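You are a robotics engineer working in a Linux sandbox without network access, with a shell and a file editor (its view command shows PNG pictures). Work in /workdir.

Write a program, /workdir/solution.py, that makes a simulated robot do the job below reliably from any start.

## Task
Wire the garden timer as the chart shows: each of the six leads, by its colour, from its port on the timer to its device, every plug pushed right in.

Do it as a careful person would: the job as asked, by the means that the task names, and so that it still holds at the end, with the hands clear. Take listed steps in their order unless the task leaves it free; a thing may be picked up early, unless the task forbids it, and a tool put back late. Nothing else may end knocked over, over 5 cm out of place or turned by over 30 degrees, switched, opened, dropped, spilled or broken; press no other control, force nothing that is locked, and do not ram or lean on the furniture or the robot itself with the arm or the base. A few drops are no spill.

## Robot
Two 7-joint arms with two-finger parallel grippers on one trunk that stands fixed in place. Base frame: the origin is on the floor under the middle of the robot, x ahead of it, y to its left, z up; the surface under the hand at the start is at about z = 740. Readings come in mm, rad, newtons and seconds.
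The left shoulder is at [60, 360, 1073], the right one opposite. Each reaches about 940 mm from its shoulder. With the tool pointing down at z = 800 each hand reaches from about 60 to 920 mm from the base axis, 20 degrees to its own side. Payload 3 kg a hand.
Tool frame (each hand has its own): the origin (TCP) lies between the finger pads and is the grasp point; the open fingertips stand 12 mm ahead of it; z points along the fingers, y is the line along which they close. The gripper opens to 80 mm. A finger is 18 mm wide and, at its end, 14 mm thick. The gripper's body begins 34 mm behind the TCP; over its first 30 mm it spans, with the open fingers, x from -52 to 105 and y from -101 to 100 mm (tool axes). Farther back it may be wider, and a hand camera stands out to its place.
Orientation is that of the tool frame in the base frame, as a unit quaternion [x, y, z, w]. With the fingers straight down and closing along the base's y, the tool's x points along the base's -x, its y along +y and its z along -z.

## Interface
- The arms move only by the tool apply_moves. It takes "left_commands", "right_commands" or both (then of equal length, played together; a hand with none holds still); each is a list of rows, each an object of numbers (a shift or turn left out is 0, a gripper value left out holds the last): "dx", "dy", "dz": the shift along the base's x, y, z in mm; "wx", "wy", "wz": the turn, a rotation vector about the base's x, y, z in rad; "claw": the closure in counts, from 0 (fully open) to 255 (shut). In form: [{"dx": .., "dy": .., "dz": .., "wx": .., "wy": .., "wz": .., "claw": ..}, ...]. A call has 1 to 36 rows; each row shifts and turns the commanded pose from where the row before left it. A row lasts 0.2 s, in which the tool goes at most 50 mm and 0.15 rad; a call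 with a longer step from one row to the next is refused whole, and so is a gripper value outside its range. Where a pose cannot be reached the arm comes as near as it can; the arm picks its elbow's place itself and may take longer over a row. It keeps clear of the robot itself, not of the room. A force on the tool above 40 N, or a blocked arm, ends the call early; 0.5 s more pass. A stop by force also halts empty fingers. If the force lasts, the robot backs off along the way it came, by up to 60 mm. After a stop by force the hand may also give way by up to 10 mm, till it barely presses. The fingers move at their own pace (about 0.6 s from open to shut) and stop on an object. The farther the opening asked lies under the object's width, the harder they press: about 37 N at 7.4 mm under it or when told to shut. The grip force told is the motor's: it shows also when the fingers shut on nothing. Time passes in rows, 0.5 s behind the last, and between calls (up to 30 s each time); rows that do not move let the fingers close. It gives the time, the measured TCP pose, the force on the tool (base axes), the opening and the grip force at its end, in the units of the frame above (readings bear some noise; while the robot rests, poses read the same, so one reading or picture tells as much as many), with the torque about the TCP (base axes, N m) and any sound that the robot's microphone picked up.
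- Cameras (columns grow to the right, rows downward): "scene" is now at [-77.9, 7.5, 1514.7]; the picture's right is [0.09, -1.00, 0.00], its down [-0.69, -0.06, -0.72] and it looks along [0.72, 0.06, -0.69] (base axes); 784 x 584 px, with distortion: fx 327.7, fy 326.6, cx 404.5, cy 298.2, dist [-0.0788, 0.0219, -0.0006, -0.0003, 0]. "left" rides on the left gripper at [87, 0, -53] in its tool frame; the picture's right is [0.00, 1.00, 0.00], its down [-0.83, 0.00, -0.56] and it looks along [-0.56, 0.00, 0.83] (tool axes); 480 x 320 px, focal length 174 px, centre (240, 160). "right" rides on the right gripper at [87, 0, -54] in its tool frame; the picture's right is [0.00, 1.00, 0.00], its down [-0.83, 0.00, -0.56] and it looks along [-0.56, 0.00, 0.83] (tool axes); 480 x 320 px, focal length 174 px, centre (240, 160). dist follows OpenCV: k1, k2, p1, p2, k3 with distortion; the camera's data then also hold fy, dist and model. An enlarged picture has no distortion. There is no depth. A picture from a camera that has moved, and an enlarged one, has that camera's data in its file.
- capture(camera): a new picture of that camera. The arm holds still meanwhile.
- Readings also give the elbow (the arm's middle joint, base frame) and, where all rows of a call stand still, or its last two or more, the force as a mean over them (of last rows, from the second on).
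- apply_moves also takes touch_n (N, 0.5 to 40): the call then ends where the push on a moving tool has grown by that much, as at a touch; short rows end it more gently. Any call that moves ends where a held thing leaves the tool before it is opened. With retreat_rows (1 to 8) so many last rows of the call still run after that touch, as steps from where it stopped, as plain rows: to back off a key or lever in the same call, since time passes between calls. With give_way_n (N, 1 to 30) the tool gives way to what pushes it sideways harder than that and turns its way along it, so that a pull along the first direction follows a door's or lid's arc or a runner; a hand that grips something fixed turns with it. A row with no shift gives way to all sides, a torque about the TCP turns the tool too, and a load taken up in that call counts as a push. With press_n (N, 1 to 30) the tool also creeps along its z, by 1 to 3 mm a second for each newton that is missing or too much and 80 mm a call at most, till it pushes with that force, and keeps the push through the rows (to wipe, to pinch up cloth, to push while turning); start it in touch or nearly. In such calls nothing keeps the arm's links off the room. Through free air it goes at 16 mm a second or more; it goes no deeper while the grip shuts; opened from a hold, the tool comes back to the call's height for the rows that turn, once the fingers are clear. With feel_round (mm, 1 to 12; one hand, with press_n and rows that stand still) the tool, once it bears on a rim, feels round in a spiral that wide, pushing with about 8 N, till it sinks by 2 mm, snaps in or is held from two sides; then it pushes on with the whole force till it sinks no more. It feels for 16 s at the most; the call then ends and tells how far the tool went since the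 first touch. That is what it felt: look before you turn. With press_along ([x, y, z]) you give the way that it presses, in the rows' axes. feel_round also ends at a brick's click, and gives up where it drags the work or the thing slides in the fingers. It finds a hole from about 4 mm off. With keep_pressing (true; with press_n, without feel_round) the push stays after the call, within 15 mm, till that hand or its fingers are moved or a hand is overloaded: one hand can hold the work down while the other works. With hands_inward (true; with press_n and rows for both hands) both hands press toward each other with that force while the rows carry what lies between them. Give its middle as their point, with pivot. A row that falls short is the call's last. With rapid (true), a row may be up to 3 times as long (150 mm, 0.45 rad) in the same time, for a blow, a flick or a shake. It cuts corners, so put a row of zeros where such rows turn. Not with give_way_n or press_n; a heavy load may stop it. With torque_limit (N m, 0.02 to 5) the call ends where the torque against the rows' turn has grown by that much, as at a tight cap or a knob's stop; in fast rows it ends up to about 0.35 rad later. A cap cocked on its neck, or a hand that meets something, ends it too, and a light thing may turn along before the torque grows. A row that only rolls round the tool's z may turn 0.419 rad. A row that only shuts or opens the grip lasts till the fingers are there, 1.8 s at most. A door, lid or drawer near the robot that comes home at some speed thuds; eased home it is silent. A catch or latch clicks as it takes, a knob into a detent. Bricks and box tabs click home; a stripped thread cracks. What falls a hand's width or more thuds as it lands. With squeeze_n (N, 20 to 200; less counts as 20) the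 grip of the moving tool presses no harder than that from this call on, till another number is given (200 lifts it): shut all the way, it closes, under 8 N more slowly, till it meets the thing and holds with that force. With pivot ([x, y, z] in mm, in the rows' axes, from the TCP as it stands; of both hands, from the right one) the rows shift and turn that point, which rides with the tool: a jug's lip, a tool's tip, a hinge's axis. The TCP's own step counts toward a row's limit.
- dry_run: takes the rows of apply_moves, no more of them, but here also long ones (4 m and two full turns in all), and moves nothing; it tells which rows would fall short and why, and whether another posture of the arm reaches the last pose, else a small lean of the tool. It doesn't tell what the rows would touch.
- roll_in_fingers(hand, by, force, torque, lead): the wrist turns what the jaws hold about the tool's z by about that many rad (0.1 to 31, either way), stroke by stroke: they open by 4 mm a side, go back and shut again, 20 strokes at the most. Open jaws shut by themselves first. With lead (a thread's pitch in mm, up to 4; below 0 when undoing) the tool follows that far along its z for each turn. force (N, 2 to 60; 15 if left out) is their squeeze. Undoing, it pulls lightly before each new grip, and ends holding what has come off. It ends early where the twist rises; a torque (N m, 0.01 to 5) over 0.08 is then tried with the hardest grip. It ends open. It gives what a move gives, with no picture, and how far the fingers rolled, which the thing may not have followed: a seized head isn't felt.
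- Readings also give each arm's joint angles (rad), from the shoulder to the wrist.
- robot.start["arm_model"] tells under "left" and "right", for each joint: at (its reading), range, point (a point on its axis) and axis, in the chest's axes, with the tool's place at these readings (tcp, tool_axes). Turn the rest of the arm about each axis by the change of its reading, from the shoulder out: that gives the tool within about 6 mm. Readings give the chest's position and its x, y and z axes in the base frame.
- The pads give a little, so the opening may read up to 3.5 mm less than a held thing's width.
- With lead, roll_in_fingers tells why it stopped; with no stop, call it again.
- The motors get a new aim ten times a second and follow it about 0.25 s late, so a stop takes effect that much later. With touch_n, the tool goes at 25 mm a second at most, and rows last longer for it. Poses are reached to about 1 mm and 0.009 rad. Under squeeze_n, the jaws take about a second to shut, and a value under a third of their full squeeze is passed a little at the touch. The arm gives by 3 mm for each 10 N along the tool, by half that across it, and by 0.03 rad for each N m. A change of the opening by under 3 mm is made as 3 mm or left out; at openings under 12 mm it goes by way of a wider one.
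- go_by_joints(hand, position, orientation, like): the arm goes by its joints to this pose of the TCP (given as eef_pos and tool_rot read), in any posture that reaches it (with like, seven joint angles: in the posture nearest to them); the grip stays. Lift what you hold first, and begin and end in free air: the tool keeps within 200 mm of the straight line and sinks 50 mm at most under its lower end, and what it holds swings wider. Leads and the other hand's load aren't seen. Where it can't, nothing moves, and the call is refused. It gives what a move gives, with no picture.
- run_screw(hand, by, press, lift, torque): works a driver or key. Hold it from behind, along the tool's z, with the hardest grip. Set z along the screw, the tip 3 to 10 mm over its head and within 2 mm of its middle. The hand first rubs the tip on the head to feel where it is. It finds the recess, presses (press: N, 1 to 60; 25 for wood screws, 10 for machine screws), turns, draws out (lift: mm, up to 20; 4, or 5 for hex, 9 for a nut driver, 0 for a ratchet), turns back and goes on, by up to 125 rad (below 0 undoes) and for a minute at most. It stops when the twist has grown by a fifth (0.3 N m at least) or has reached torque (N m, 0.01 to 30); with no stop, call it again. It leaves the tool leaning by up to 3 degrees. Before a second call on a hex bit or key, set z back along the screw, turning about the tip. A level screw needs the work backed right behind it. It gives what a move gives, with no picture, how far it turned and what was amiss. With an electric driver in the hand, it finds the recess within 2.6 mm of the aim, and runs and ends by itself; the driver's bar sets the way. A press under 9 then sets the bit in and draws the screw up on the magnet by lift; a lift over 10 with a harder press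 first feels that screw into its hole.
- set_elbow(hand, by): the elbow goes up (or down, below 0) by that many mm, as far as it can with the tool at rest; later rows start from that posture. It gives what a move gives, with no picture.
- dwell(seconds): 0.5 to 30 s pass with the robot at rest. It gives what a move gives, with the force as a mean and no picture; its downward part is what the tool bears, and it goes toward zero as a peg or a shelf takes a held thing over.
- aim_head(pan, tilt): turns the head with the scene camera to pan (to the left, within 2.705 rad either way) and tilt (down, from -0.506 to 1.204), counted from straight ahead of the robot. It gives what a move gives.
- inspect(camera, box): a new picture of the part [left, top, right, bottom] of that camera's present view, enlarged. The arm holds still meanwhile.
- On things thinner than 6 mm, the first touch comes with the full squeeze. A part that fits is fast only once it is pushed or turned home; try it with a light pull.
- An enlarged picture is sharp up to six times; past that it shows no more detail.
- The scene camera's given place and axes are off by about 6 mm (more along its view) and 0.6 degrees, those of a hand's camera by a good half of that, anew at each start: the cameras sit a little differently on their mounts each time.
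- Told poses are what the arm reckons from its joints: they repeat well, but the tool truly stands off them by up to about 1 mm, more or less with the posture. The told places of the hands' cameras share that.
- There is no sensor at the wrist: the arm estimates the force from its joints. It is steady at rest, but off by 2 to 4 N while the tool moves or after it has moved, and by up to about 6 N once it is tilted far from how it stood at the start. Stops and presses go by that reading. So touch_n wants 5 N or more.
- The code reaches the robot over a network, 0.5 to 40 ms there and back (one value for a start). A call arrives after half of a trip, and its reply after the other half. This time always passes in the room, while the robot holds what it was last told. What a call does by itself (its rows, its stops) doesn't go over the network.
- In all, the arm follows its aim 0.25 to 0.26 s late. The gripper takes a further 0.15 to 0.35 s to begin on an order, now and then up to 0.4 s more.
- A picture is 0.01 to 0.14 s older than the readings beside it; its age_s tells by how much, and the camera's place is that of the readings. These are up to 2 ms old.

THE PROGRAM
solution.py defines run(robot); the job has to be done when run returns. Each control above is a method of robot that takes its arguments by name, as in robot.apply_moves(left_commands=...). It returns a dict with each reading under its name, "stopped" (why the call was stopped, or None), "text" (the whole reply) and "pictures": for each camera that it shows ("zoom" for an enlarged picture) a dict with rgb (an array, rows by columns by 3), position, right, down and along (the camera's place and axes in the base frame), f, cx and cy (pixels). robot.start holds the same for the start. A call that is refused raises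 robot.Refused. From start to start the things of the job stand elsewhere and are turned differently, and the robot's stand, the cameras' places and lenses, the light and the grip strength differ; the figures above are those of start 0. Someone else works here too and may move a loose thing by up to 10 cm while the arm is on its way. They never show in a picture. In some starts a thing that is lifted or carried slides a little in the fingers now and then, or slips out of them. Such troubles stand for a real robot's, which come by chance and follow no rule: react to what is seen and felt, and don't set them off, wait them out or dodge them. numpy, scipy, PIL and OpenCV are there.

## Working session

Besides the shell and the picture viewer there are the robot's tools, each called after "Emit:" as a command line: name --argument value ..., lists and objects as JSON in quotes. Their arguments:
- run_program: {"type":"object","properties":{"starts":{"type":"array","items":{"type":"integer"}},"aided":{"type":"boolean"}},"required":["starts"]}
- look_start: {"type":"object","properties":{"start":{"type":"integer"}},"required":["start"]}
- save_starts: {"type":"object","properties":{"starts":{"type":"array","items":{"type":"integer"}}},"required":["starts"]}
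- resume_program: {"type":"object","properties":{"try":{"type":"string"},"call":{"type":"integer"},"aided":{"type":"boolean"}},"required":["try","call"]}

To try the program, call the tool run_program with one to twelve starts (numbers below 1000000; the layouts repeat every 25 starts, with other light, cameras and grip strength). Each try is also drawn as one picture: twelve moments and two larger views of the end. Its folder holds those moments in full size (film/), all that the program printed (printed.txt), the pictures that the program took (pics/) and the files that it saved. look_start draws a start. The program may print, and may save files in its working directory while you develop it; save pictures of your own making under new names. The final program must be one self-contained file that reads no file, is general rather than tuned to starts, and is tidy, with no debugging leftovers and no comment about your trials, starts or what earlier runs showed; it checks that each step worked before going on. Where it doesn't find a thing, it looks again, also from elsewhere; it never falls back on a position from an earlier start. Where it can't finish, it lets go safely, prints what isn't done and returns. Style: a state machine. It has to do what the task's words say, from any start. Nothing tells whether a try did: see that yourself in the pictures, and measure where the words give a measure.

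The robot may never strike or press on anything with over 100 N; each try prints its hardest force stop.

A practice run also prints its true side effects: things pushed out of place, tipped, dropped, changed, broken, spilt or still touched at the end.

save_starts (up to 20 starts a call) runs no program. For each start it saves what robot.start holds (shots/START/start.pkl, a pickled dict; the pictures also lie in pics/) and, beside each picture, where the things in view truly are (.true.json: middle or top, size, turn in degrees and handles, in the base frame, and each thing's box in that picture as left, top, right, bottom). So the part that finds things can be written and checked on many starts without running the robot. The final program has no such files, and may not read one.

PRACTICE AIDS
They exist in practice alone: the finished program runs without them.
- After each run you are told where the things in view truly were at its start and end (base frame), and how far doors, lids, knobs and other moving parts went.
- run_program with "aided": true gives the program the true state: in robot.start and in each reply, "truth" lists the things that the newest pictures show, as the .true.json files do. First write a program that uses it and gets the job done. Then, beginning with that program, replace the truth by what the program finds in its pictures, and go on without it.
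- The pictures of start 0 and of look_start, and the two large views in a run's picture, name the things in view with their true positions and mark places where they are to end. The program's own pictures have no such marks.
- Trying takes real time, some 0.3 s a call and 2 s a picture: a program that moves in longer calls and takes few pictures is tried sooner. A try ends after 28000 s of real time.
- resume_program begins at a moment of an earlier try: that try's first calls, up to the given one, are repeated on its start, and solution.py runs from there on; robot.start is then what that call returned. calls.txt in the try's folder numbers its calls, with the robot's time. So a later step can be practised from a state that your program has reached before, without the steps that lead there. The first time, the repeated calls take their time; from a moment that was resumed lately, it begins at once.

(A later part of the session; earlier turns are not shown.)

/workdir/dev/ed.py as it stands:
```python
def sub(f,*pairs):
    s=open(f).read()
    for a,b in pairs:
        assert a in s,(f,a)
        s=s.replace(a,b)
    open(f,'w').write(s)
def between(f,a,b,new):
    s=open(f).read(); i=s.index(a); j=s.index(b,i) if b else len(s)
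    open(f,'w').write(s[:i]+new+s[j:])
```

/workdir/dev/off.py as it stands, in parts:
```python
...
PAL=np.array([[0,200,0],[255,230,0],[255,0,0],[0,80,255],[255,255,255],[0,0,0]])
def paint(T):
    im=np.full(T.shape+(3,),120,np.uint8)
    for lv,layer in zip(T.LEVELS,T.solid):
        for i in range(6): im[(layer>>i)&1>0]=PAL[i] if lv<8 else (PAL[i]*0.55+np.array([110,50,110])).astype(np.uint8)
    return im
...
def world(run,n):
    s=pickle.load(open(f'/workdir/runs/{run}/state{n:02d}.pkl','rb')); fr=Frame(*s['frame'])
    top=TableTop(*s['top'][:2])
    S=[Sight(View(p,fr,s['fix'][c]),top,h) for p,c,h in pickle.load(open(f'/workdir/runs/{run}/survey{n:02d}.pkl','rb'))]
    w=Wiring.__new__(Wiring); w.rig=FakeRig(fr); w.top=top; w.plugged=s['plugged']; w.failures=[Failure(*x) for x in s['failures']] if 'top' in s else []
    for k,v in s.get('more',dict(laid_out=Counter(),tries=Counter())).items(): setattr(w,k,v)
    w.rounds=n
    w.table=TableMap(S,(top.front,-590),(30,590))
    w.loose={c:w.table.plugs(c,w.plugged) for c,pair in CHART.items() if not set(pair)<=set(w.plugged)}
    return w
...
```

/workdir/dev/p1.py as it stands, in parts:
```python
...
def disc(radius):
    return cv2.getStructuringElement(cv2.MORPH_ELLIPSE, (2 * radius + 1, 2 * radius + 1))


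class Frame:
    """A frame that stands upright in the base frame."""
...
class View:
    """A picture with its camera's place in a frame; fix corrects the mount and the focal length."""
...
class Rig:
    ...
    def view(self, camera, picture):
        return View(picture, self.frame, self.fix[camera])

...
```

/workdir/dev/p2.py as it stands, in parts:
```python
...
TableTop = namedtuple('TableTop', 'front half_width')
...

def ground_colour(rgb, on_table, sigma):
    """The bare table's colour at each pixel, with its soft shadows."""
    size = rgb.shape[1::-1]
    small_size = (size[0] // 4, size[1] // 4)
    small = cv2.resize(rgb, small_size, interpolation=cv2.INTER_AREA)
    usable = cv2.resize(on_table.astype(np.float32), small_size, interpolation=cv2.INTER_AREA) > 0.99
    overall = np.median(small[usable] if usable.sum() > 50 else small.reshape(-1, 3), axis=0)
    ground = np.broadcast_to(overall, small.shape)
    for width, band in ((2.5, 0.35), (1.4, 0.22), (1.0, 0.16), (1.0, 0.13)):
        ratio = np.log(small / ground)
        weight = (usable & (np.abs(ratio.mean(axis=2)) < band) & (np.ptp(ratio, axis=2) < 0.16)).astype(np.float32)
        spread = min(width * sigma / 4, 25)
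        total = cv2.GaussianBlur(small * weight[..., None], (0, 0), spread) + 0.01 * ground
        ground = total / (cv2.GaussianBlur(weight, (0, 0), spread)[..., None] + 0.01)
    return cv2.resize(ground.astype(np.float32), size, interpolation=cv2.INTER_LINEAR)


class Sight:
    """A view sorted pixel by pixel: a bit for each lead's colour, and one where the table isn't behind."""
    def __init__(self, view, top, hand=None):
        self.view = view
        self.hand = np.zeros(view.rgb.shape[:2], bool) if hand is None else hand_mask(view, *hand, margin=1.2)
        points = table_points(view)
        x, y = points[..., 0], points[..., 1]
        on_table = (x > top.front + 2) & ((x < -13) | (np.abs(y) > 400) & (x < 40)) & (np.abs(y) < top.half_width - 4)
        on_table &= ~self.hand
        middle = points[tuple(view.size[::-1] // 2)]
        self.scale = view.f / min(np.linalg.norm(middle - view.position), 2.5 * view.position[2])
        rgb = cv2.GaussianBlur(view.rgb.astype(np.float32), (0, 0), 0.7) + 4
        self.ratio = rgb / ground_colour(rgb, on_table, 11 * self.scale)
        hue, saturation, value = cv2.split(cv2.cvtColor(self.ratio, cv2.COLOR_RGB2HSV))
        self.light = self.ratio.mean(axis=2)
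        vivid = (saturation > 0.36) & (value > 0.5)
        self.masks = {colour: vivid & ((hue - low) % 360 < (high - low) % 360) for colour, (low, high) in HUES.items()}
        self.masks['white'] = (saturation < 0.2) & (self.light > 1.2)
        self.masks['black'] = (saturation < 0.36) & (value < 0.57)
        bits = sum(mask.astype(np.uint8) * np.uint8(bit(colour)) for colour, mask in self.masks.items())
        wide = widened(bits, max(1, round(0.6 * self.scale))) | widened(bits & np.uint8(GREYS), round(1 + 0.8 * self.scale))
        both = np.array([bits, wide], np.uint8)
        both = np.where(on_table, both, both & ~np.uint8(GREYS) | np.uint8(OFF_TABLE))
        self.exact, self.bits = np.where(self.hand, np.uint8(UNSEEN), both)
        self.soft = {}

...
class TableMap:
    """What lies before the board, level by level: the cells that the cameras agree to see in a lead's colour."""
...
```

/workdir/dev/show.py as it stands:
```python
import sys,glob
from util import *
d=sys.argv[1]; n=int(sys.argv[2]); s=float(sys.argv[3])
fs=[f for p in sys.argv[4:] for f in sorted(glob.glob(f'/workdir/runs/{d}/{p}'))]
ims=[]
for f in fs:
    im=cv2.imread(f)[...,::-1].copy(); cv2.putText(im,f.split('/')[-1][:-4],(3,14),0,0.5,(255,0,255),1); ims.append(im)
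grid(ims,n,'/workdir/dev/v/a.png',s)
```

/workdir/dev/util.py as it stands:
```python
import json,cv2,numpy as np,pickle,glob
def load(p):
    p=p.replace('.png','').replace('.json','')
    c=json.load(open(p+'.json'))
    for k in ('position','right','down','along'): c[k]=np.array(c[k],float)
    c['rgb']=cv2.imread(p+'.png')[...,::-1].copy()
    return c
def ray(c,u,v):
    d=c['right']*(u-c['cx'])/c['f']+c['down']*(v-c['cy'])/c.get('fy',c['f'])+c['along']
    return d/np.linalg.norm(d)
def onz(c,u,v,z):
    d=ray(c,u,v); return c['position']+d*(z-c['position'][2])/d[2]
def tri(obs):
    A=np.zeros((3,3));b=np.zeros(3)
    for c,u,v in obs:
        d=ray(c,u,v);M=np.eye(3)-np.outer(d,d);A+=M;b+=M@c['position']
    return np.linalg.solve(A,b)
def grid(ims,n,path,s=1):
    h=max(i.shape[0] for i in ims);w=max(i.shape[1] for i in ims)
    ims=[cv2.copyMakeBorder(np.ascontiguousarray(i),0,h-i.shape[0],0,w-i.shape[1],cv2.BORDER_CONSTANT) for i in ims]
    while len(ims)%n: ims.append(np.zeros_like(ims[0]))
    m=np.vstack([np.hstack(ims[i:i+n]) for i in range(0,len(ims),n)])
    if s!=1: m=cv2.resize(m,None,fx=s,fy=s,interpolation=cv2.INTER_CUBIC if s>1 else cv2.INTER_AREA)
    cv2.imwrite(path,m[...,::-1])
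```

Emit:
run_program --starts '[0,4,3]'

```text
start 0: the program ran to its end; ended at 1343 s after 872 calls; force stops 0; side effects: none; picture: runs/017_start0/film.png
truly, at the start (base frame, mm): green lead middle [658.0, -194.0, 742.0]; green plug middle [641.0, -27.0, 746.0], turned 174.0 degrees; green plug middle [677.0, -91.0, 746.0], turned -162.0 degrees; yellow lead middle [657.0, 251.0, 742.0]; yellow plug middle [638.0, 84.0, 746.0], turned 172.0 degrees; yellow plug middle [673.0, 148.0, 746.0], turned 175.0 degrees; red lead middle [720.0, 340.0, 742.0]; red plug middle [706.0, 173.0, 746.0], turned 177.0 degrees; red plug middle [739.0, 238.0, 746.0], turned 5.0 degrees; blue lead middle [593.0, -222.0, 742.0]; blue plug middle [569.0, -56.0, 746.0], turned 47.0 degrees; blue plug middle [606.0, -119.0, 746.0], turned 129.0 degrees; white lead middle [558.0, 270.0, 742.0]; white plug middle [596.0, 107.0, 746.0], turned -167.0 degrees; white plug middle [607.0, 179.0, 746.0], turned -165.0 degrees; black lead middle [697.0, -103.0, 746.0]
truly, at the end (base frame, mm): green lead middle [650.0, 292.0, 759.0]; green plug middle [762.0, 190.0, 787.0], turned -88.0 degrees; green plug middle [762.0, 347.0, 787.0], turned 87.0 degrees; yellow lead middle [656.0, 280.0, 771.0]; yellow plug middle [762.0, 425.0, 787.0], turned -176.0 degrees; yellow plug middle [762.0, 154.0, 787.0], turned -94.0 degrees; red lead middle [667.0, -24.0, 761.0]; red plug middle [762.0, 117.0, 787.0], turned 94.0 degrees; red plug middle [761.0, -147.0, 786.0], turned 128.0 degrees; blue lead middle [640.0, 151.0, 759.0]; blue plug middle [762.0, 269.0, 787.0], turned -87.0 degrees; blue plug middle [761.0, 81.0, 786.0], turned 69.0 degrees; white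 lead middle [651.0, -83.0, 771.0]; white plug middle [762.0, -225.0, 787.0], turned 90.0 degrees; white plug middle [761.0, 46.0, 787.0], turned 80.0 degrees; black lead middle [652.0, 21.0, 764.0]
All twelve plugs are seen right in.
rounds 23 troubles 0 t 1342.8

start 4: the program ran to its end; ended at 1590 s after 1045 calls; force stops 0; side effects: none; picture: runs/017_start4/film.png
truly, at the start (base frame, mm): green lead middle [679.0, -238.0, 747.0]; green plug middle [631.0, -73.0, 746.0], turned -163.0 degrees; green plug middle [666.0, -147.0, 746.0], turned -175.0 degrees; yellow lead middle [602.0, 232.0, 742.0]; yellow plug middle [590.0, 64.0, 746.0], turned 174.0 degrees; yellow plug middle [622.0, 129.0, 746.0], turned 176.0 degrees; red lead middle [711.0, 159.0, 742.0]; red plug middle [687.0, -7.0, 746.0], turned 173.0 degrees; red plug middle [724.0, 56.0, 746.0], turned 1.0 degrees; blue lead middle [569.0, -258.0, 742.0]; blue plug middle [551.0, -91.0, 746.0], turned 10.0 degrees; blue plug middle [585.0, -155.0, 746.0], turned 152.0 degrees; white lead middle [644.0, 232.0, 742.0]; white plug middle [645.0, 64.0, 746.0], turned -168.0 degrees; white plug middle [657.0, 136.0, 746.0], turned -165.0 degrees; black lead middle [705.0, -255.0, 742.0]
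truly, at the end (base frame, mm): green lead middle [640.0, 109.0, 766.0]; green plug middle [762.0, 40.0, 787.0], turned 92.0 degrees; green plug middle [761.0, 197.0, 787.0], turned 95.0 degrees; yellow lead middle [697.0, 136.0, 764.0]; yellow plug middle [761.0, 4.0, 786.0], turned -91.0 degrees; yellow plug middle [762.0, 274.0, 787.0], turned -99.0 degrees; red lead middle [683.0, -206.0, 770.0]; red plug middle [762.0, -33.0, 787.0], turned 100.0 degrees; red plug middle [761.0, -297.0, 786.0], turned -102.0 degrees; blue lead middle [639.0, 3.0, 759.0]; blue plug middle [761.0, 119.0, 786.0], turned -85.0 degrees; blue plug middle [761.0, -68.0, 786.0], turned -11.0 degrees; white lead middle [676.0, -235.0, 775.0]; white plug middle [761.0, -375.0, 786.0], turned 62.0 degrees; white plug middle [762.0, -104.0, 787.0], turned 115.0 degrees; black lead middle [641.0, -162.0, 762.0]
take: the fingers met something beside the green lead
take: the fingers met something beside the green lead
approach: the fingers have no room at the green lead
take: the fingers met something beside the green lead
lay_out: the green lead was held up
All twelve plugs are seen right in.
rounds 28 troubles 5 t 1589.8

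start 3: the program ran to its end; ended at 1830 s after 1269 calls; force stops 0; side effects: none; picture: runs/017_start3/film.png
truly, at the start (base frame, mm): green lead middle [709.0, -293.0, 742.0]; green plug middle [680.0, -128.0, 746.0], turned 175.0 degrees; green plug middle [719.0, -189.0, 746.0], turned -178.0 degrees; yellow lead middle [539.0, 286.0, 740.0]; yellow plug middle [593.0, 127.0, 746.0], turned -155.0 degrees; yellow plug middle [596.0, 200.0, 746.0], turned -155.0 degrees; red lead middle [667.0, 252.0, 744.0]; red plug middle [708.0, 97.0, 746.0], turned -171.0 degrees; red plug middle [728.0, 167.0, 746.0], turned 13.0 degrees; blue lead middle [556.0, -245.0, 742.0]; blue plug middle [608.0, -86.0, 746.0], turned -23.0 degrees; blue plug middle [613.0, -159.0, 746.0], turned -21.0 degrees; white lead middle [684.0, 270.0, 742.0]; white plug middle [651.0, 106.0, 746.0], turned 171.0 degrees; white plug middle [691.0, 167.0, 746.0], turned 145.0 degrees; black lead middle [682.0, -145.0, 743.0]
truly, at the end (base frame, mm): green lead middle [539.0, -464.0, 735.0]; green plug middle [565.0, -507.0, 746.0], turned 15.0 degrees; green plug middle [690.0, -481.0, 746.0], turned -112.0 degrees; yellow lead middle [719.0, 188.0, 766.0]; yellow plug middle [761.0, 53.0, 786.0], turned 95.0 degrees; yellow plug middle [762.0, 325.0, 787.0], turned 93.0 degrees; red lead middle [631.0, 169.0, 754.0]; red plug middle [648.0, 397.0, 746.0], turned 9.0 degrees; red plug middle [761.0, 17.0, 786.0], turned -88.0 degrees; blue lead middle [653.0, 93.0, 759.0]; blue plug middle [762.0, -18.0, 787.0], turned -81.0 degrees; blue plug middle [762.0, 169.0, 786.0], turned 85.0 degrees; white lead middle [710.0, -176.0, 760.0]; white plug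 middle [761.0, -55.0, 786.0], turned 148.0 degrees; white plug middle [762.0, -325.0, 787.0], turned -95.0 degrees; black lead middle [642.0, -112.0, 776.0]
approach: the fingers have no room at the red lead
approach: the fingers have no room at the red lead
approach: the fingers have no room at the red lead
approach: the fingers have no room at the red lead
approach: the fingers have no room at the red lead
take: the fingers met something beside the red lead
approach: the fingers have no room at the yellow lead
approach: the fingers have no room at the yellow lead
approach: the fingers have no room at the yellow lead
approach: the fingers have no room at the green lead
approach: the fingers have no room at the green lead
approach: the fingers have no room at the green lead
approach: the fingers have no room at the green lead
approach: the fingers have no room at the green lead
approach: the fingers have no room at the green lead
approach: the fingers have no room at the black lead
approach: the fingers have no room at the green lead
approach: the fingers have no room at the green lead
approach: the fingers have no room at the green lead
approach: the fingers have no room at the green lead
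approach: the fingers have no room at the green lead
approach: the fingers have no room at the green lead
approach: the fingers have no room at the green lead
take: the fingers met something beside the red lead
take: the fingers met something beside the red lead
Not done: green to LAWN, green to ZONE 1, red to ROSES
rounds 45 troubles 25 t 1829.5
```

```bash
cd /workdir; dev/brief.sh 017_start0 017_start4 017_start3 | cut -c1-200
```

```text
== 017_start0

#36 R1 in 0  red->None left 6.9/1.9 BEND [-55,343,12,0,0,0] ~1.9B lay_out
#65 R2 in 0  red->ZONE 3 left 2.5/0.8 direct [-85,465,14,29,16,0] ~0.8d P(-1.3,25)0.99/-0.9 H(5.6,33)
#106 R3 in 1 red18:-1.2 red->ROSES left 3.2/3.2 RELAY [-138,413,14,81,16,0] ~3.2R lay_down
#134 R4 in 1  red->ROSES right 0.9/0.9 direct [-93,-10,14,-6,16,0] ~0.9d P(-2.1,24)0.99/-0.5 H(5.9,32)
#174 R5 in 2 red-247:-1.4 blue->ZONE 4 right 1.1/0.7 direct [-170,-223,14,93,16,0] ~0.7d P(-1.6,24)0.99/-0.4 H(5.3,32)
#216 R6 in 3 blu-18:0.57/-2.4 blue->BEANS right 3.2/3.2 RELAY [-240,-131,14,83,16,0] ~3.2R lay_down
#243 R7 in 3 blu-18:0.87/-1.2 blue->BEANS left 0.8/0.8 direct [-181,-88,14,55,16,0] ~0.8d P(-1.4,24)0.99/-0.7 H(5.2,32)
#285 R8 in 4 blu169:-1.6 black->None right 8.4/3.4 BEND [-81,-305,12,32,0,0] ~3.3B lay_out
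#315 R9 in 4  black->24 V right 1.7/1.0 direct [-54,-545,14,-5,16,0] ~0.8d P(-1.4,23)0.23/2.2 H(4.9,31)
#358 R10 in 5 bla-169:-1.9 black->POWER right 0.7/0.7 direct [-114,-477,14,-73,16,0] ~0.7d P(-1.4,24)0.44/1.2 H(4.9,31)
#404 R11 in 6 bla-90:-1.7 white->None left 6.9/1.9 BEND [-251,270,12,7,0,0] ~2.3B lay_out
#436 R12 in 6  white->RAIN left 4.5/3.5 direct [-127,534,14,2,16,0] ~0.8d P(-1.4,22)0.74/-0.5 H(4.9,31)
#482 R13 in 7 whi-54:-0.9 white->SENSOR left 3.2/3.2 RELAY [-113,324,14,81,16,0] ~3.2R lay_down
#512 R14 in 7  white->SENSOR right 0.9/0.9 direct [-200,128,14,110,16,0] ~0.9d P(-1.9,24)0.00/3.0 H(5.0,32)
#557 R15 in 8 whi-325:-1.8 green->None right 6.8/1.8 BEND [-123,-404,12,-6,0,0] ~1.8B lay_out
#589 R16 in 8  green->ZONE 1 right 5.2/3.3 RELAY [-88,-454,14,-36,16,0] ~3.3R lay_down
#619 R17 in 8  green->ZONE 1 left 2.6/0.9 direct [-154,-307,14,-4,16,0] ~0.9d P(-1.7,24)0.99/-1.3 H(5.7,32)
#664 R18 in 9 gre90:-1.7 green->LAWN left 0.9/0.9 direct [-149,-316,14,-83,16,0] ~0.9d P(-1.6,23)1.00/-0.5 H(5.2,31)
#709 R19 in 10 gre247:-2.3 yellow->None left 6.8/1.8 BEND [-121,259,12,-169,0,0] ~1.8B lay_out
#742 R20 in 10  yellow->HEDGE left 2.0/0.8 direct [-79,452,14,32,16,0] ~0.8d P(-0.9,24)0.99/-2.9 H(5.6,32)
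#787 R21 in 11 yel325:-1.9 yellow->ZONE 2 left 1.2/1.2 direct [-106,527,14,10,16,0] ~0.8d P(-1.5,24)0.99/-1.5 H(5.1,32)
#833 R22 in 12 yel54:-1.3 blue->ZONE 4 left 0.0/0.0 direct [-46,-18,52,0,16,0] reach_tail H(4.8,31)
#856 R23 in 12  
== 017_start4

#36 R1 in 0  blue->ZONE 4 right 0.9/0.7 direct [-191,-110,14,91,16,0] ~0.7d P(-1.9,24)0.98/-0.1 H(-0.2,30)
#77 R2 in 1 blu-18:-1.0 blue->BEANS right 0.8/0.8 direct [-238,-31,14,56,22,0] ~0.8d P(-0.5,28)0.91/2.9 H(0.3,34)
#123 R3 in 2 blu169:-1.8 red->None left 6.8/1.8 BEND [-64,312,12,3,0,0] ~1.8B lay_out
#155 R4 in 2  red->ZONE 3 left 2.5/0.8 direct [-85,457,14,33,16,0] ~0.8d P(-1.1,22)0.97/1.1 H(0.1,31)
#199 R5 in 3 red18:-1.9 red->ROSES left 3.4/3.4 RELAY [-134,423,14,80,16,0] ~3.2R lay_down
#228 R6 in 3  red->ROSES right 2.9/2.9 direct [-140,49,14,-3,16,0] ~4.8d P(-0.9,25)0.99/0.8 H(0.1,32)
#272 R7 in 4 red-247:-1.4 yellow->None left 6.7/1.7 BEND [-179,390,12,7,0,0] ~1.7B lay_out
#303 R8 in 4  yellow->HEDGE left 1.9/1.6 direct [-105,535,14,-6,16,0] ~0.7d P(-1.4,25)0.97/0.0 H(-0.5,30)
#348 R9 in 5 yel325:-1.9 yellow->ZONE 2 left 0.8/0.8 direct [-77,451,14,38,16,0] ~0.8d P(-1.4,23)0.97/1.0 H(0.2,33)
#396 R10 in 6 yel325:-1.0 yel54:-1.8 blu-18:-2.5 green->None right 9.3/4.3 BEND [-65,-292,12,19,0,0] ~4.3B !take:the fingers met something beside the green lead
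#421 R11 in 6 yel325:-2.2 red18:-2.6 green->None right 12.8/3.8 BEND [-59,-290,12,19,0,0] ~3.6B !take:the fingers met something beside the green lead
#446 R12 in 6  green->ZONE 1 right 14.7/4.4 direct [-110,-108,14,91,16,0] !approach:the fingers have no room at the green lead
#468 R13 in 6  green->None right 15.2/10.2 BEND [-107,-235,13,91,8,0] ~9.8B !take:the fingers met something beside the green lead
#493 R14 in 6  green->None right 11.8/6.8 BEND [-106,-136,12,95,0,0] ~4.9B lay_out !lay_out:the green lead was held up
#523 R15 in 6  black->None right 7.1/2.1 BEND [-74,-313,12,-0,0,0] ~2.1B lay_out
#555 R16 in 6  black->24 V right 2.3/0.8 direct [-86,-465,14,-22,16,0] ~0.8d P(-1.4,24)0.08/2.0 H(-0.6,31)
#603 R17 in 7 bla-169:-2.2 black->POWER right 0.8/0.8 direct [-125,-519,14,-59,16,0] ~0.8d P(-2.4,24)0.54/1.7 H(0.1,33)
#651 R18 in 8 bla-90:-1.7 red-247:-0.5 green->None right 8.6/3.6 BEND [-81,-304,12,19,0,0] ~3.6B lay_out
#685 R19 in 8  green->ZONE 1 right 2.8/0.8 direct [-75,-513,14,-49,16,0] ~0.8d P(-1.5,27)0.99/1.9 H(-0.1,32)
#734 R20 in 9 gre90:-2.7 green->LAWN right 14.7/6.2 CABLE [-247,40,12,198,0,0] ~6.2C haul_in
#764 R21 in 9  green->LAWN left 8.8/2.8 CABLE [-168,171,12,-45,0,0] ~2.8C lay_out
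#795 R22 in 9  green->LAWN left 2.1/2.1 direct [-131,47,14,-46,16,0] ~1.9d P(-2.7,22)0.96/2.3 H(-0.1,32)
#844 R23 in 10 gre247:-2.3 white->None left 7.1/2.1 BEND [-115,388,12,-181,0,0] ~2.0B lay_out
#877 R24 in 10  white->RAIN left 1.7/0.7 direct [-124,525,14,27,16,0] ~0.9d P(-2.7,23)0.91/2.3 H(0.4,33)
#927 R25 in 11 whi-54:-2.5 white->SENSOR left 4.3/4.3 RELAY [-94,363,15,69,8,-7] ~4.0R lay_down
#957 R26 in 11  white->SENSOR right 0.9/0.9 direct [-182,264,14,58,16,0] ~0.9d P(-1.9,21)0.75/3.2 H(0.3,30)
#1006 R27 in 12 whi-54:-3.4 whi-325:-1.0 red->ROSES right 0.0/0.0 direct [-46,-247,52,0,16,0] reach_tail H(2.6,31)
#1029 R28 in 12  
== 017_start3

#36 R1 in 0  red->None left 6.6/1.6 BEND [-157,321,12,-113,0,0] ~1.6B lay_out
#64 R2 in 0  red->ZONE 3 left 3.1/2.3 direct [-103,520,14,-5,16,0] !approach:the fingers have no room at the red lead
#82 R3 in 0  red->ZONE 3 left 6.3/4.6 direct [-71,466,14,-9,16,0] !approach:the fingers have no room at the red lead
#100 R4 in 0  red->ZONE 3 left 7.0/2.2 direct [-103,520,14,-5,16,0] !approach:the fingers have no room at the red lead
#118 R5 in 0  red->ZONE 3 left 10.6/4.9 direct [-71,465,14,-9,16,0] !approach:the fingers have no room at the red lead
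#136 R6 in 0  red->ZONE 3 left 11.0/2.1 direct [-103,520,14,-5,16,0] !approach:the fingers have no room at the red lead
#154 R7 in 0  red->None left 13.6/3.6 BEND [-249,465,12,-10,0,0] ~3.9B lay_out
#182 R8 in 0  red->ZONE 3 left 11.9/11.1 direct [-128,496,14,-15,16,0] ~12.0d !take:the fingers met something beside the red lead
#203 R9 in 0  yellow->None left 7.3/2.3 BEND [-243,362,12,-71,0,0] ~2.2B lay_out
#231 R10 in 0  yellow->HEDGE left 3.9/2.7 direct [-107,450,14,-96,16,0] ~3.0d lay_down
#256 R11 in 0  yellow->HEDGE left 3.8/2.6 direct [-149,414,14,-7,16,0] !approach:the fingers have no room at the yellow lead
#274 R12 in 0  yellow->HEDGE left 7.9/2.8 direct [-150,414,14,-7,16,0] !approach:the fingers have no room at the yellow lead
#292 R13 in 0  yellow->HEDGE left 11.9/2.8 direct [-150,414,14,-7,16,0] !approach:the fingers have no room at the yellow lead
#310 R14 in 0  yellow->None left 13.7/3.7 BEND [-250,513,12,-92,0,0] ~4.0B lay_out
#339 R15 in 0  yellow->HEDGE left 2.1/0.7 direct [-122,521,14,23,16,0] ~0.8d P(-2.0,22)0.99/-3.7 H(3.3,30)
#379 R16 in 1 yel325:-2.3 yellow->ZONE 2 left 5.8/5.8 direct [-166,460,14,94,16,0] ~3.2d P(-0.4,22)0.84/-1.9 H(3.2,30)
#421 R17 in 2 yel54:-1.9 blue->ZONE 4 right 2.5/1.3 direct [-169,-87,14,67,16,0] ~2.2d P(-1.6,23)0.99/-2.3 H(5.1,31)
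#462 R18 in 3 blu-18:-2.1 blue->BEANS left 7.2/7.2 direct [-157,-151,14,-7,16,0] ~4.2d P(-1.1,22)0.99/-0.2 H(3.2,32)
#503 R19 in 4 blu169:-2.0 white->RAIN left 1.1/0.7 direct [-158,182,14,-105,16,0] ~0.9d P(-2.4,23)0.90/2.6 H(5.7,30)
#545 R20 in 5 whi-54:0.67/-3.2 white->SENSOR right 0.8/0.8 direct [-211,156,14,135,17,0] ~0.8d P(-1.0,26)0.51/1.4 H(5.3,34)
#588 R21 in 6 whi-325:-3.0 green->None right 7.0/2.0 BEND [-62,-401,12,4,0,0] ~3.2B lay_out
#619 R22 in 6  green->ZONE 1 right 3.2/2.2 direct [-63,-513,14,5,16,0] !approach:the fingers have no room at the green lead
#641 R23 in 6  green->ZONE 1 right 8.4/3.4 direct [-64,-513,14,5,16,0] !approach:the fingers have no room at the green lead
#663 R24 in 6  green->ZONE 1 right 9.0/7.0 direct [-114,-505,14,-0,16,0] !approach:the fingers have no room at the green lead
#685 R25 in 6  green->ZONE 1 right 11.2/2.2 direct [-63,-513,14,4,16,0] !approach:the fingers have no room at the green lead
#707 R26 in 6  green->None right 14.2/4.2 BEND [-250,-522,12,17,0,0] ~4.3B lay_out
#739 R27 in 6  green->ZONE 1 right 6.7/5.7 direct [-150,-489,14,0,16,0] !approach:the fingers have no room at the green lead
#761 R28 in 6  green->ZONE 1 right 9.5/4.5 direct [-150,-489,14,0,16,0] !approach:the fingers have no room at the green lead
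#783 R29 in 6 whi-325:-1.8 black->None right 6.5/1.5 BEND [-78,-281,12,-15,0,0] !approach:the fingers have no room at the black lead
#805 R30 in 6  black->None right 7.4/2.4 BEND [-95,-271,12,141,0,0] ~2.4B lay_out
#837 R31 in 6 whi-325:-3.0 black->24 V right 4.3/3.8 direct [-102,-518,14,6,16,0] ~4.1d P(-1.2,25)0.18/1.8 H(4.4,33)
#882 R32 in 7 bla-169:-1.9 black->POWER right 0.9/0.9 direct [-62,-445,14,-51,22,0] ~0.9d P(-2.6,25)0.12/2.0 H(4.2,31)
#927 R33 in 8 bla-90:-1.5 green->ZONE 1 right 13.7/4.7 direct [-150,-489,14,0,16,0] !approach:the fingers have no room at the green lead
#950 R34 in 8  green->ZONE 1 right 18.5/5.6 direct [-151,-489,14,0,16,0] !approach:the fingers have no room at the green lead
#973 R35 in 8  green->None right 20.0/5.0 BEND [-249,-489,12,-9,0,0] !approach:the fingers have no room at the green lead
#996 R36 in 8  green->None right 21.7/6.7 BEND [-230,-492,12,6,0,0] !approach:the fingers have no room at the green lead
#1019 R37 in 8  green->ZONE 1 right 21.0/4.0 direct [-150,-489,14,0,16,0] !approach:the fingers have no room at the green lead
#1042 R38 in 8  green->None right 23.8/4.8 BEND [-250,-486,12,-15,0,0] !approach:the fingers have no room at the green lead
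#1065 R39 in 8  green->ZONE 1 right 25.8/4.9 direct [-150,-489,14,0,16,0] !approach:the fingers have no room at the green lead
#1088 R40 in 8  green->None right 27.8/4.8 BEND [-250,-482,12,-48,0,0] ~6.2B lay_out
#1122 R41 in 8  red->ZONE 3 left 13.1/12.3 direct [-148,488,14,-28,16,0] ~10.5d !take:the fingers met something beside the red lead
#1148 R42 in 8  red->ZONE 3 left 17.6/12.8 direct [-144,490,14,-18,16,0] ~12.1d !take:the fingers met something beside the red lead
#1174 R43 in 8  red->None left 17.4/2.4 BEND [-233,588,12,-21,0,0] ~2.4B lay_out
#1207 R44 in 8  red->ZONE 3 left 1.7/0.9 direct [-186,516,14,27,16,0] ~0.7d P(-1.1,25)1.00/-0.3 H(3.7,30)
#1254 R45 in 9 red18:-1.8
```

```bash
cd /workdir/dev; python show.py 017_start3 1 0.75 near02.jpg near11.jpg near22.jpg near29.jpg map22.png top22.jpg
```

```text
(no output)
```

View /workdir/dev/v/a.png

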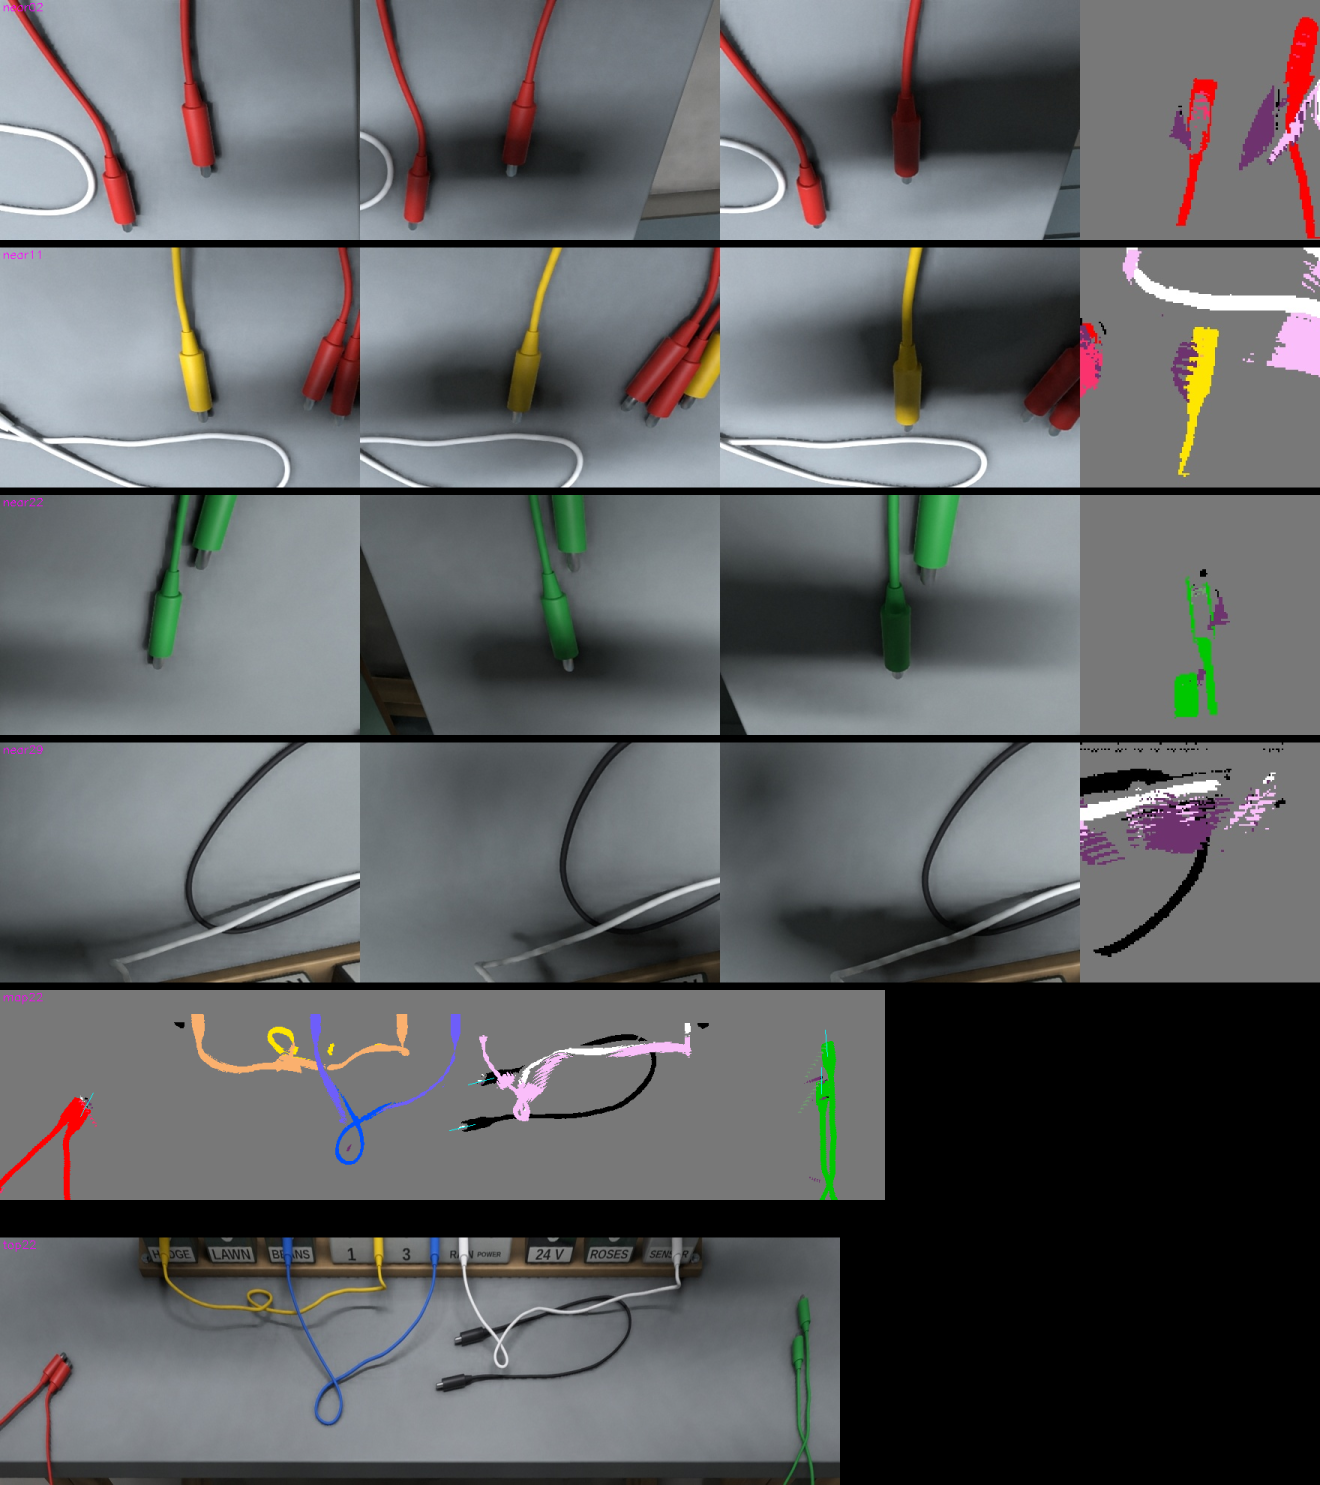

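```bash
cd /workdir/dev; python show.py 017_start4 2 0.7 top10.jpg top14.jpg top15.jpg top19.jpg top20.jpg top21.jpg top22.jpg top28.jpg; ls ../runs/017_start3/pics | head -60 | tail -12; ls ../runs/017_start3/pics | wc -l
```

```text
030_zoom.json
030_zoom.png
031_zoom.json
031_zoom.png
035_zoom.json
035_zoom.png
036_zoom.json
036_zoom.png
037_zoom.json
037_zoom.png
038_zoom.json
038_zoom.png
1404
```

View /workdir/dev/v/a.png

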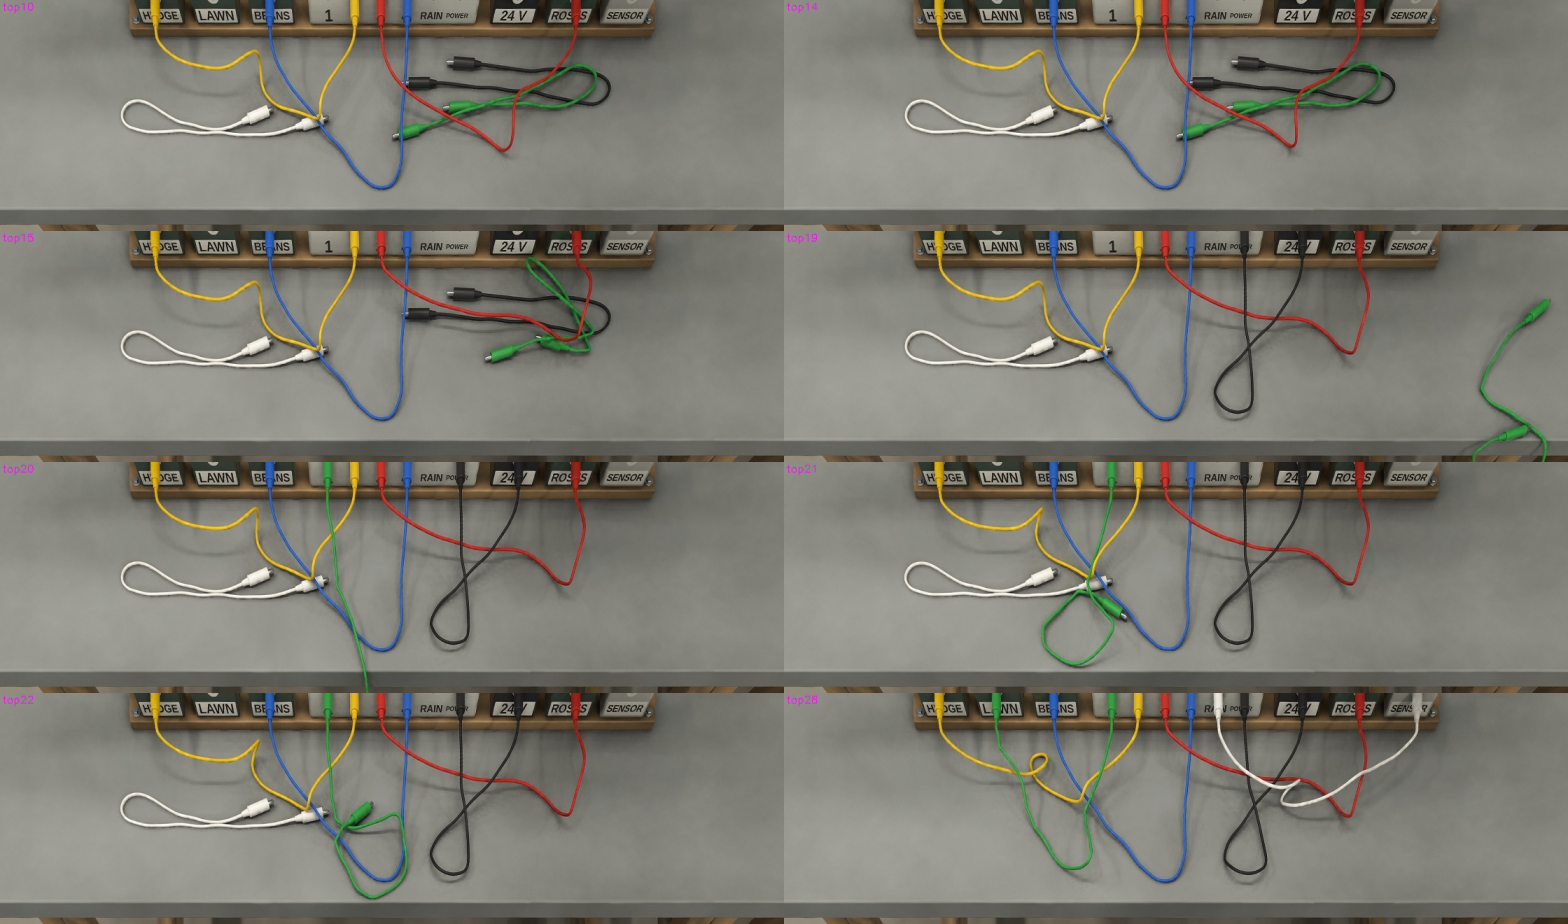

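```bash
cd /workdir; grep -h -B1 "met something" runs/01[57]_start*/log.txt | grep -v "stopped:" | grep -v "^--" | cut -c1-130; grep -n "approach" runs/017_start3/log.txt | head -3 | cut -c1-120; sed -n 76,84p runs/017_start3/calls.txt; cat runs/017_start3/pics/078_zoom.json | head -c 600
```

```text
#1159 t1459 4s take [-131.9, 497.2, 19.7, 7.1, 15.4, 0.1] gap 20.3 F [-1.8, 1.6, 1.3]  !!! the fingers met something beside the re
#598 t878 4s take [-143.0, -307.7, 18.9, -78.2, 14.3, 0.2] gap 20.4 F [-0.4, 0.2, 2.6]  !!! the fingers met something beside the g
#624 t897 4s take [-143.5, -307.0, 19.0, -78.1, 13.5, -0.0] gap 20.7 F [-1.9, 1.5, 3.0]  !!! the fingers met something beside the 
#475 t591 6s take [-243.2, -7.2, 17.1, 131.9, -0.1, -0.0] gap 14.2 F [-2.1, 0.9, 2.3]  !!! the fingers met something beside the gr
#869 t1138 7s take [-62.1, 311.8, 21.0, 9.6, 8.4, -0.1] gap 14.0 F [0.4, -0.1, 3.9]  !!! the fingers met something beside the red 
#895 t1156 7s take [-61.7, 311.3, 18.7, 15.7, 7.9, 0.3] gap 13.5 F [1.2, -0.8, 5.5]  !!! the fingers met something beside the red 
#921 t1174 7s take [-63.8, 309.7, 20.0, 21.7, 8.3, 0.0] gap 13.8 F [0.3, -0.4, 4.1]  !!! the fingers met something beside the red 
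#970 t1209 6s take [-61.5, 312.1, 19.0, 16.1, 7.7, 0.2] gap 13.8 F [-0.2, -0.1, 3.9]  !!! the fingers met something beside the red
#192 t285 4s approach red->ZONE 3 left cost 23.9/12.0 direct [-127.2, 496.1, 14.0, -16.3, 15.7, 0.0] plug [-125.1, 495.5, 6.4] h-1
#198 t291 3s take [-126.4, 496.8, 26.1, -16.5, 15.9, -0.1] gap 19.7 F [0.9, 3.0, -0.5]  !!! the fingers met something beside the r
#1137 t1642 4s approach red->ZONE 3 left cost 23.6/10.5 direct [-149.7, 487.8, 14.0, -32.9, 15.6, 0.0] plug [-140.4, 481.8, 6.3] h
#1143 t1648 3s take [-149.1, 487.7, 25.0, -33.0, 15.4, -0.1] gap 19.7 F [1.2, 2.4, -1.6]  !!! the fingers met something beside the
#1163 t1674 4s approach red->ZONE 3 left cost 33.7/12.1 direct [-132.2, 492.4, 12.9, -40.4, 5.9, 0.0] plug [-129.5, 490.1, 7.0] h-
#1169 t1681 4s take [-131.7, 492.7, 25.2, -40.7, 5.8, -0.2] gap 20.1 F [4.3, 0.6, -1.3]  !!! the fingers met something beside the 
#410 t597 4s approach green->None right cost 13.6/4.3 BEND [-66.0, -292.1, 12.0, 19.9, 0.0, 0.0] 
#416 t604 5s take [-66.0, -291.9, 17.1, 20.1, 0.1, -0.2] gap 14.5 F [-2.7, 0.0, 2.5]  !!! the fingers met something beside the gre
#435 t629 4s approach green->None right cost 20.4/3.6 BEND [-59.8, -290.8, 12.0, 19.4, 0.0, 0.0] 
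#441 t635 6s take [-59.1, -290.4, 17.2, 19.3, -0.3, -0.3] gap 14.5 F [-1.6, 0.7, 3.1]  !!! the fingers met something beside the gr
#482 t692 5s approach green->None right cost 25.0/9.8 BEND [-106.8, -235.6, 13.1, 91.9, 8.0, 0.0] 
#488 t698 8s take [-106.7, -235.3, 21.1, 91.8, 8.2, -0.1] gap 14.0 F [0.1, -0.1, -0.3]  !!! the fingers met something beside the g
5:#46 t34 5s approach red->None left cost 8.2/1.6 BEND [-156.7, 321.3, 12.0, -113.9, 0.0, 0.0] 
12:#74 t95 4s approach red->ZONE 3 left cost 3.1/2.3 direct [-103.0, 520.2, 14.0, -5.8, 16.0, 0.0] plug [-97.8, 519.6, 6
17:#92 t120 4s approach red->ZONE 3 left cost 6.3/4.6 direct [-71.1, 466.1, 14.0, -9.8, 16.0, 0.0] plug [-65.9, 465.2, 6
76 92.3 s inspect
77 93.8 s apply_moves
78 93.8 s inspect
79 95.1 s apply_moves
80 95.1 s inspect
81 96.0 s apply_moves
82 97.7 s apply_moves
83 111.2 s apply_moves
84 111.2 s inspect
{"position": [-78.1, 4.9, 1514.0], "right": [0.0566, -0.9984, 0.0], "down": [-0.6967, -0.0395, -0.7163], "along": [0.7152, 0.0405, -0.6978], "f": 1899.8, "cx": 320.2, "cy": 201.4, "age_s": 0.043}
```

```bash
cd /workdir/dev; cat >> off.py <<'E'
import glob,json,re
def near(run,n):
    """the three close-ups of round n, as sights"""
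    d=f'/workdir/runs/{run}/'; s=pickle.load(open(d+f'state{n:02d}.pkl','rb')); fr=Frame(*s['frame']); top=TableTop(*s['top'][:2])
    L=open(d+'log.txt').read(); L=L[L.index(f'survey R{n} '):]
    m=re.search(r'#(\d+) \S+ \S+ approach (\w+)->.*? (left|right) cost .*?\[(.*?)\]',L); c0=int(m.group(1)); hand=m.group(3); tg=np.array(eval(m.group(4)))
    ins=[int(l.split()[0]) for l in open(d+'calls.txt') if l.split()[-1]=='inspect']
    pics=sorted(glob.glob(d+'pics/*_zoom.png'),key=lambda f:int(f.split('/')[-1].split('_')[0]))
    S=[]
    for k in [i for i,c in enumerate(ins) if c>c0][:3]:
        j=json.load(open(pics[k][:-3]+'json')); p={a:np.array(b) if isinstance(b,list) else b for a,b in j.items()}; p['rgb']=cv2.imread(pics[k])[...,::-1].copy()
        v=View(p,fr,s['fix'][hand]); off,ax=s['mount'][hand]; axes=v.axes@ax.T
        S.append(Sight(v,top,(v.position-axes@off,axes,20)))
    return S,tg,m.group(2)
def classes(s):
    im=np.full(s.view.rgb.shape,120,np.uint8)
    for i in range(6): im[((s.exact>>i)&1>0)&(s.exact!=255)]=PAL[i]
    return im
E
cat > t10.py <<'E'
from off import *
rows=[]
for run,n in [a.split(':') for a in sys.argv[1:]]:
    S,tg,c=near(run,int(n)); m=TableMap(S,tg[:2]-65,tg[:2]+65)
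    rows.append(np.hstack([S[2].view.rgb]+[classes(s) for s in S]+[cv2.resize(paint(m)[::-1,::-1],(320,320),interpolation=cv2.INTER_NEAREST)]))
grid(rows,1,'v/a.png',0.6)
E
python - <<'E'
from ed import *
sub('p2.py',("""def ground_colour(rgb, on_table, sigma):
    \"\"\"The bare table's colour at each pixel, with its soft shadows.\"\"\"
""","""def without_thin_things(light, usable, radius):
    \"\"\"A dark and a light estimate of a grey picture without the things that are narrower than a disc.\"\"\"
    def closed(image):
        return cv2.erode(np.where(usable, cv2.dilate(np.where(usable, image, -9), disc(radius)), 9), disc(radius))

    return closed(-closed(-light)), -closed(-closed(light))


def ground_colour(rgb, on_table, scale):
    \"\"\"The bare table's colour at each pixel, with the shadows on it; scale is in pixels for a millimetre.\"\"\"
"""),
("spread = min(width * sigma / 4, 25)","spread = min(width * 11 * scale / 4, 25)"),
("""    return cv2.resize(ground.astype(np.float32), size,""","""    light = np.log(small.max(axis=2) / ground.max(axis=2)).astype(np.float32)
    darkest, lightest = without_thin_things(light, usable & (np.ptp(ratio, axis=2) < 0.5), round(13 * scale / 4))
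    ground = ground * np.exp(np.clip(np.clip(0, darkest, lightest), -2, 1) * usable)[..., None]
    return cv2.resize(ground.astype(np.float32), size,"""),
("ground_colour(rgb, on_table, 11 * self.scale)","ground_colour(rgb, on_table, self.scale)"))
E
python t10.py 017_start3:2 017_start3:11 017_start3:22 017_start3:29 017_start3:31 017_start3:19 017_start3:36
```

```text
(no output)
```

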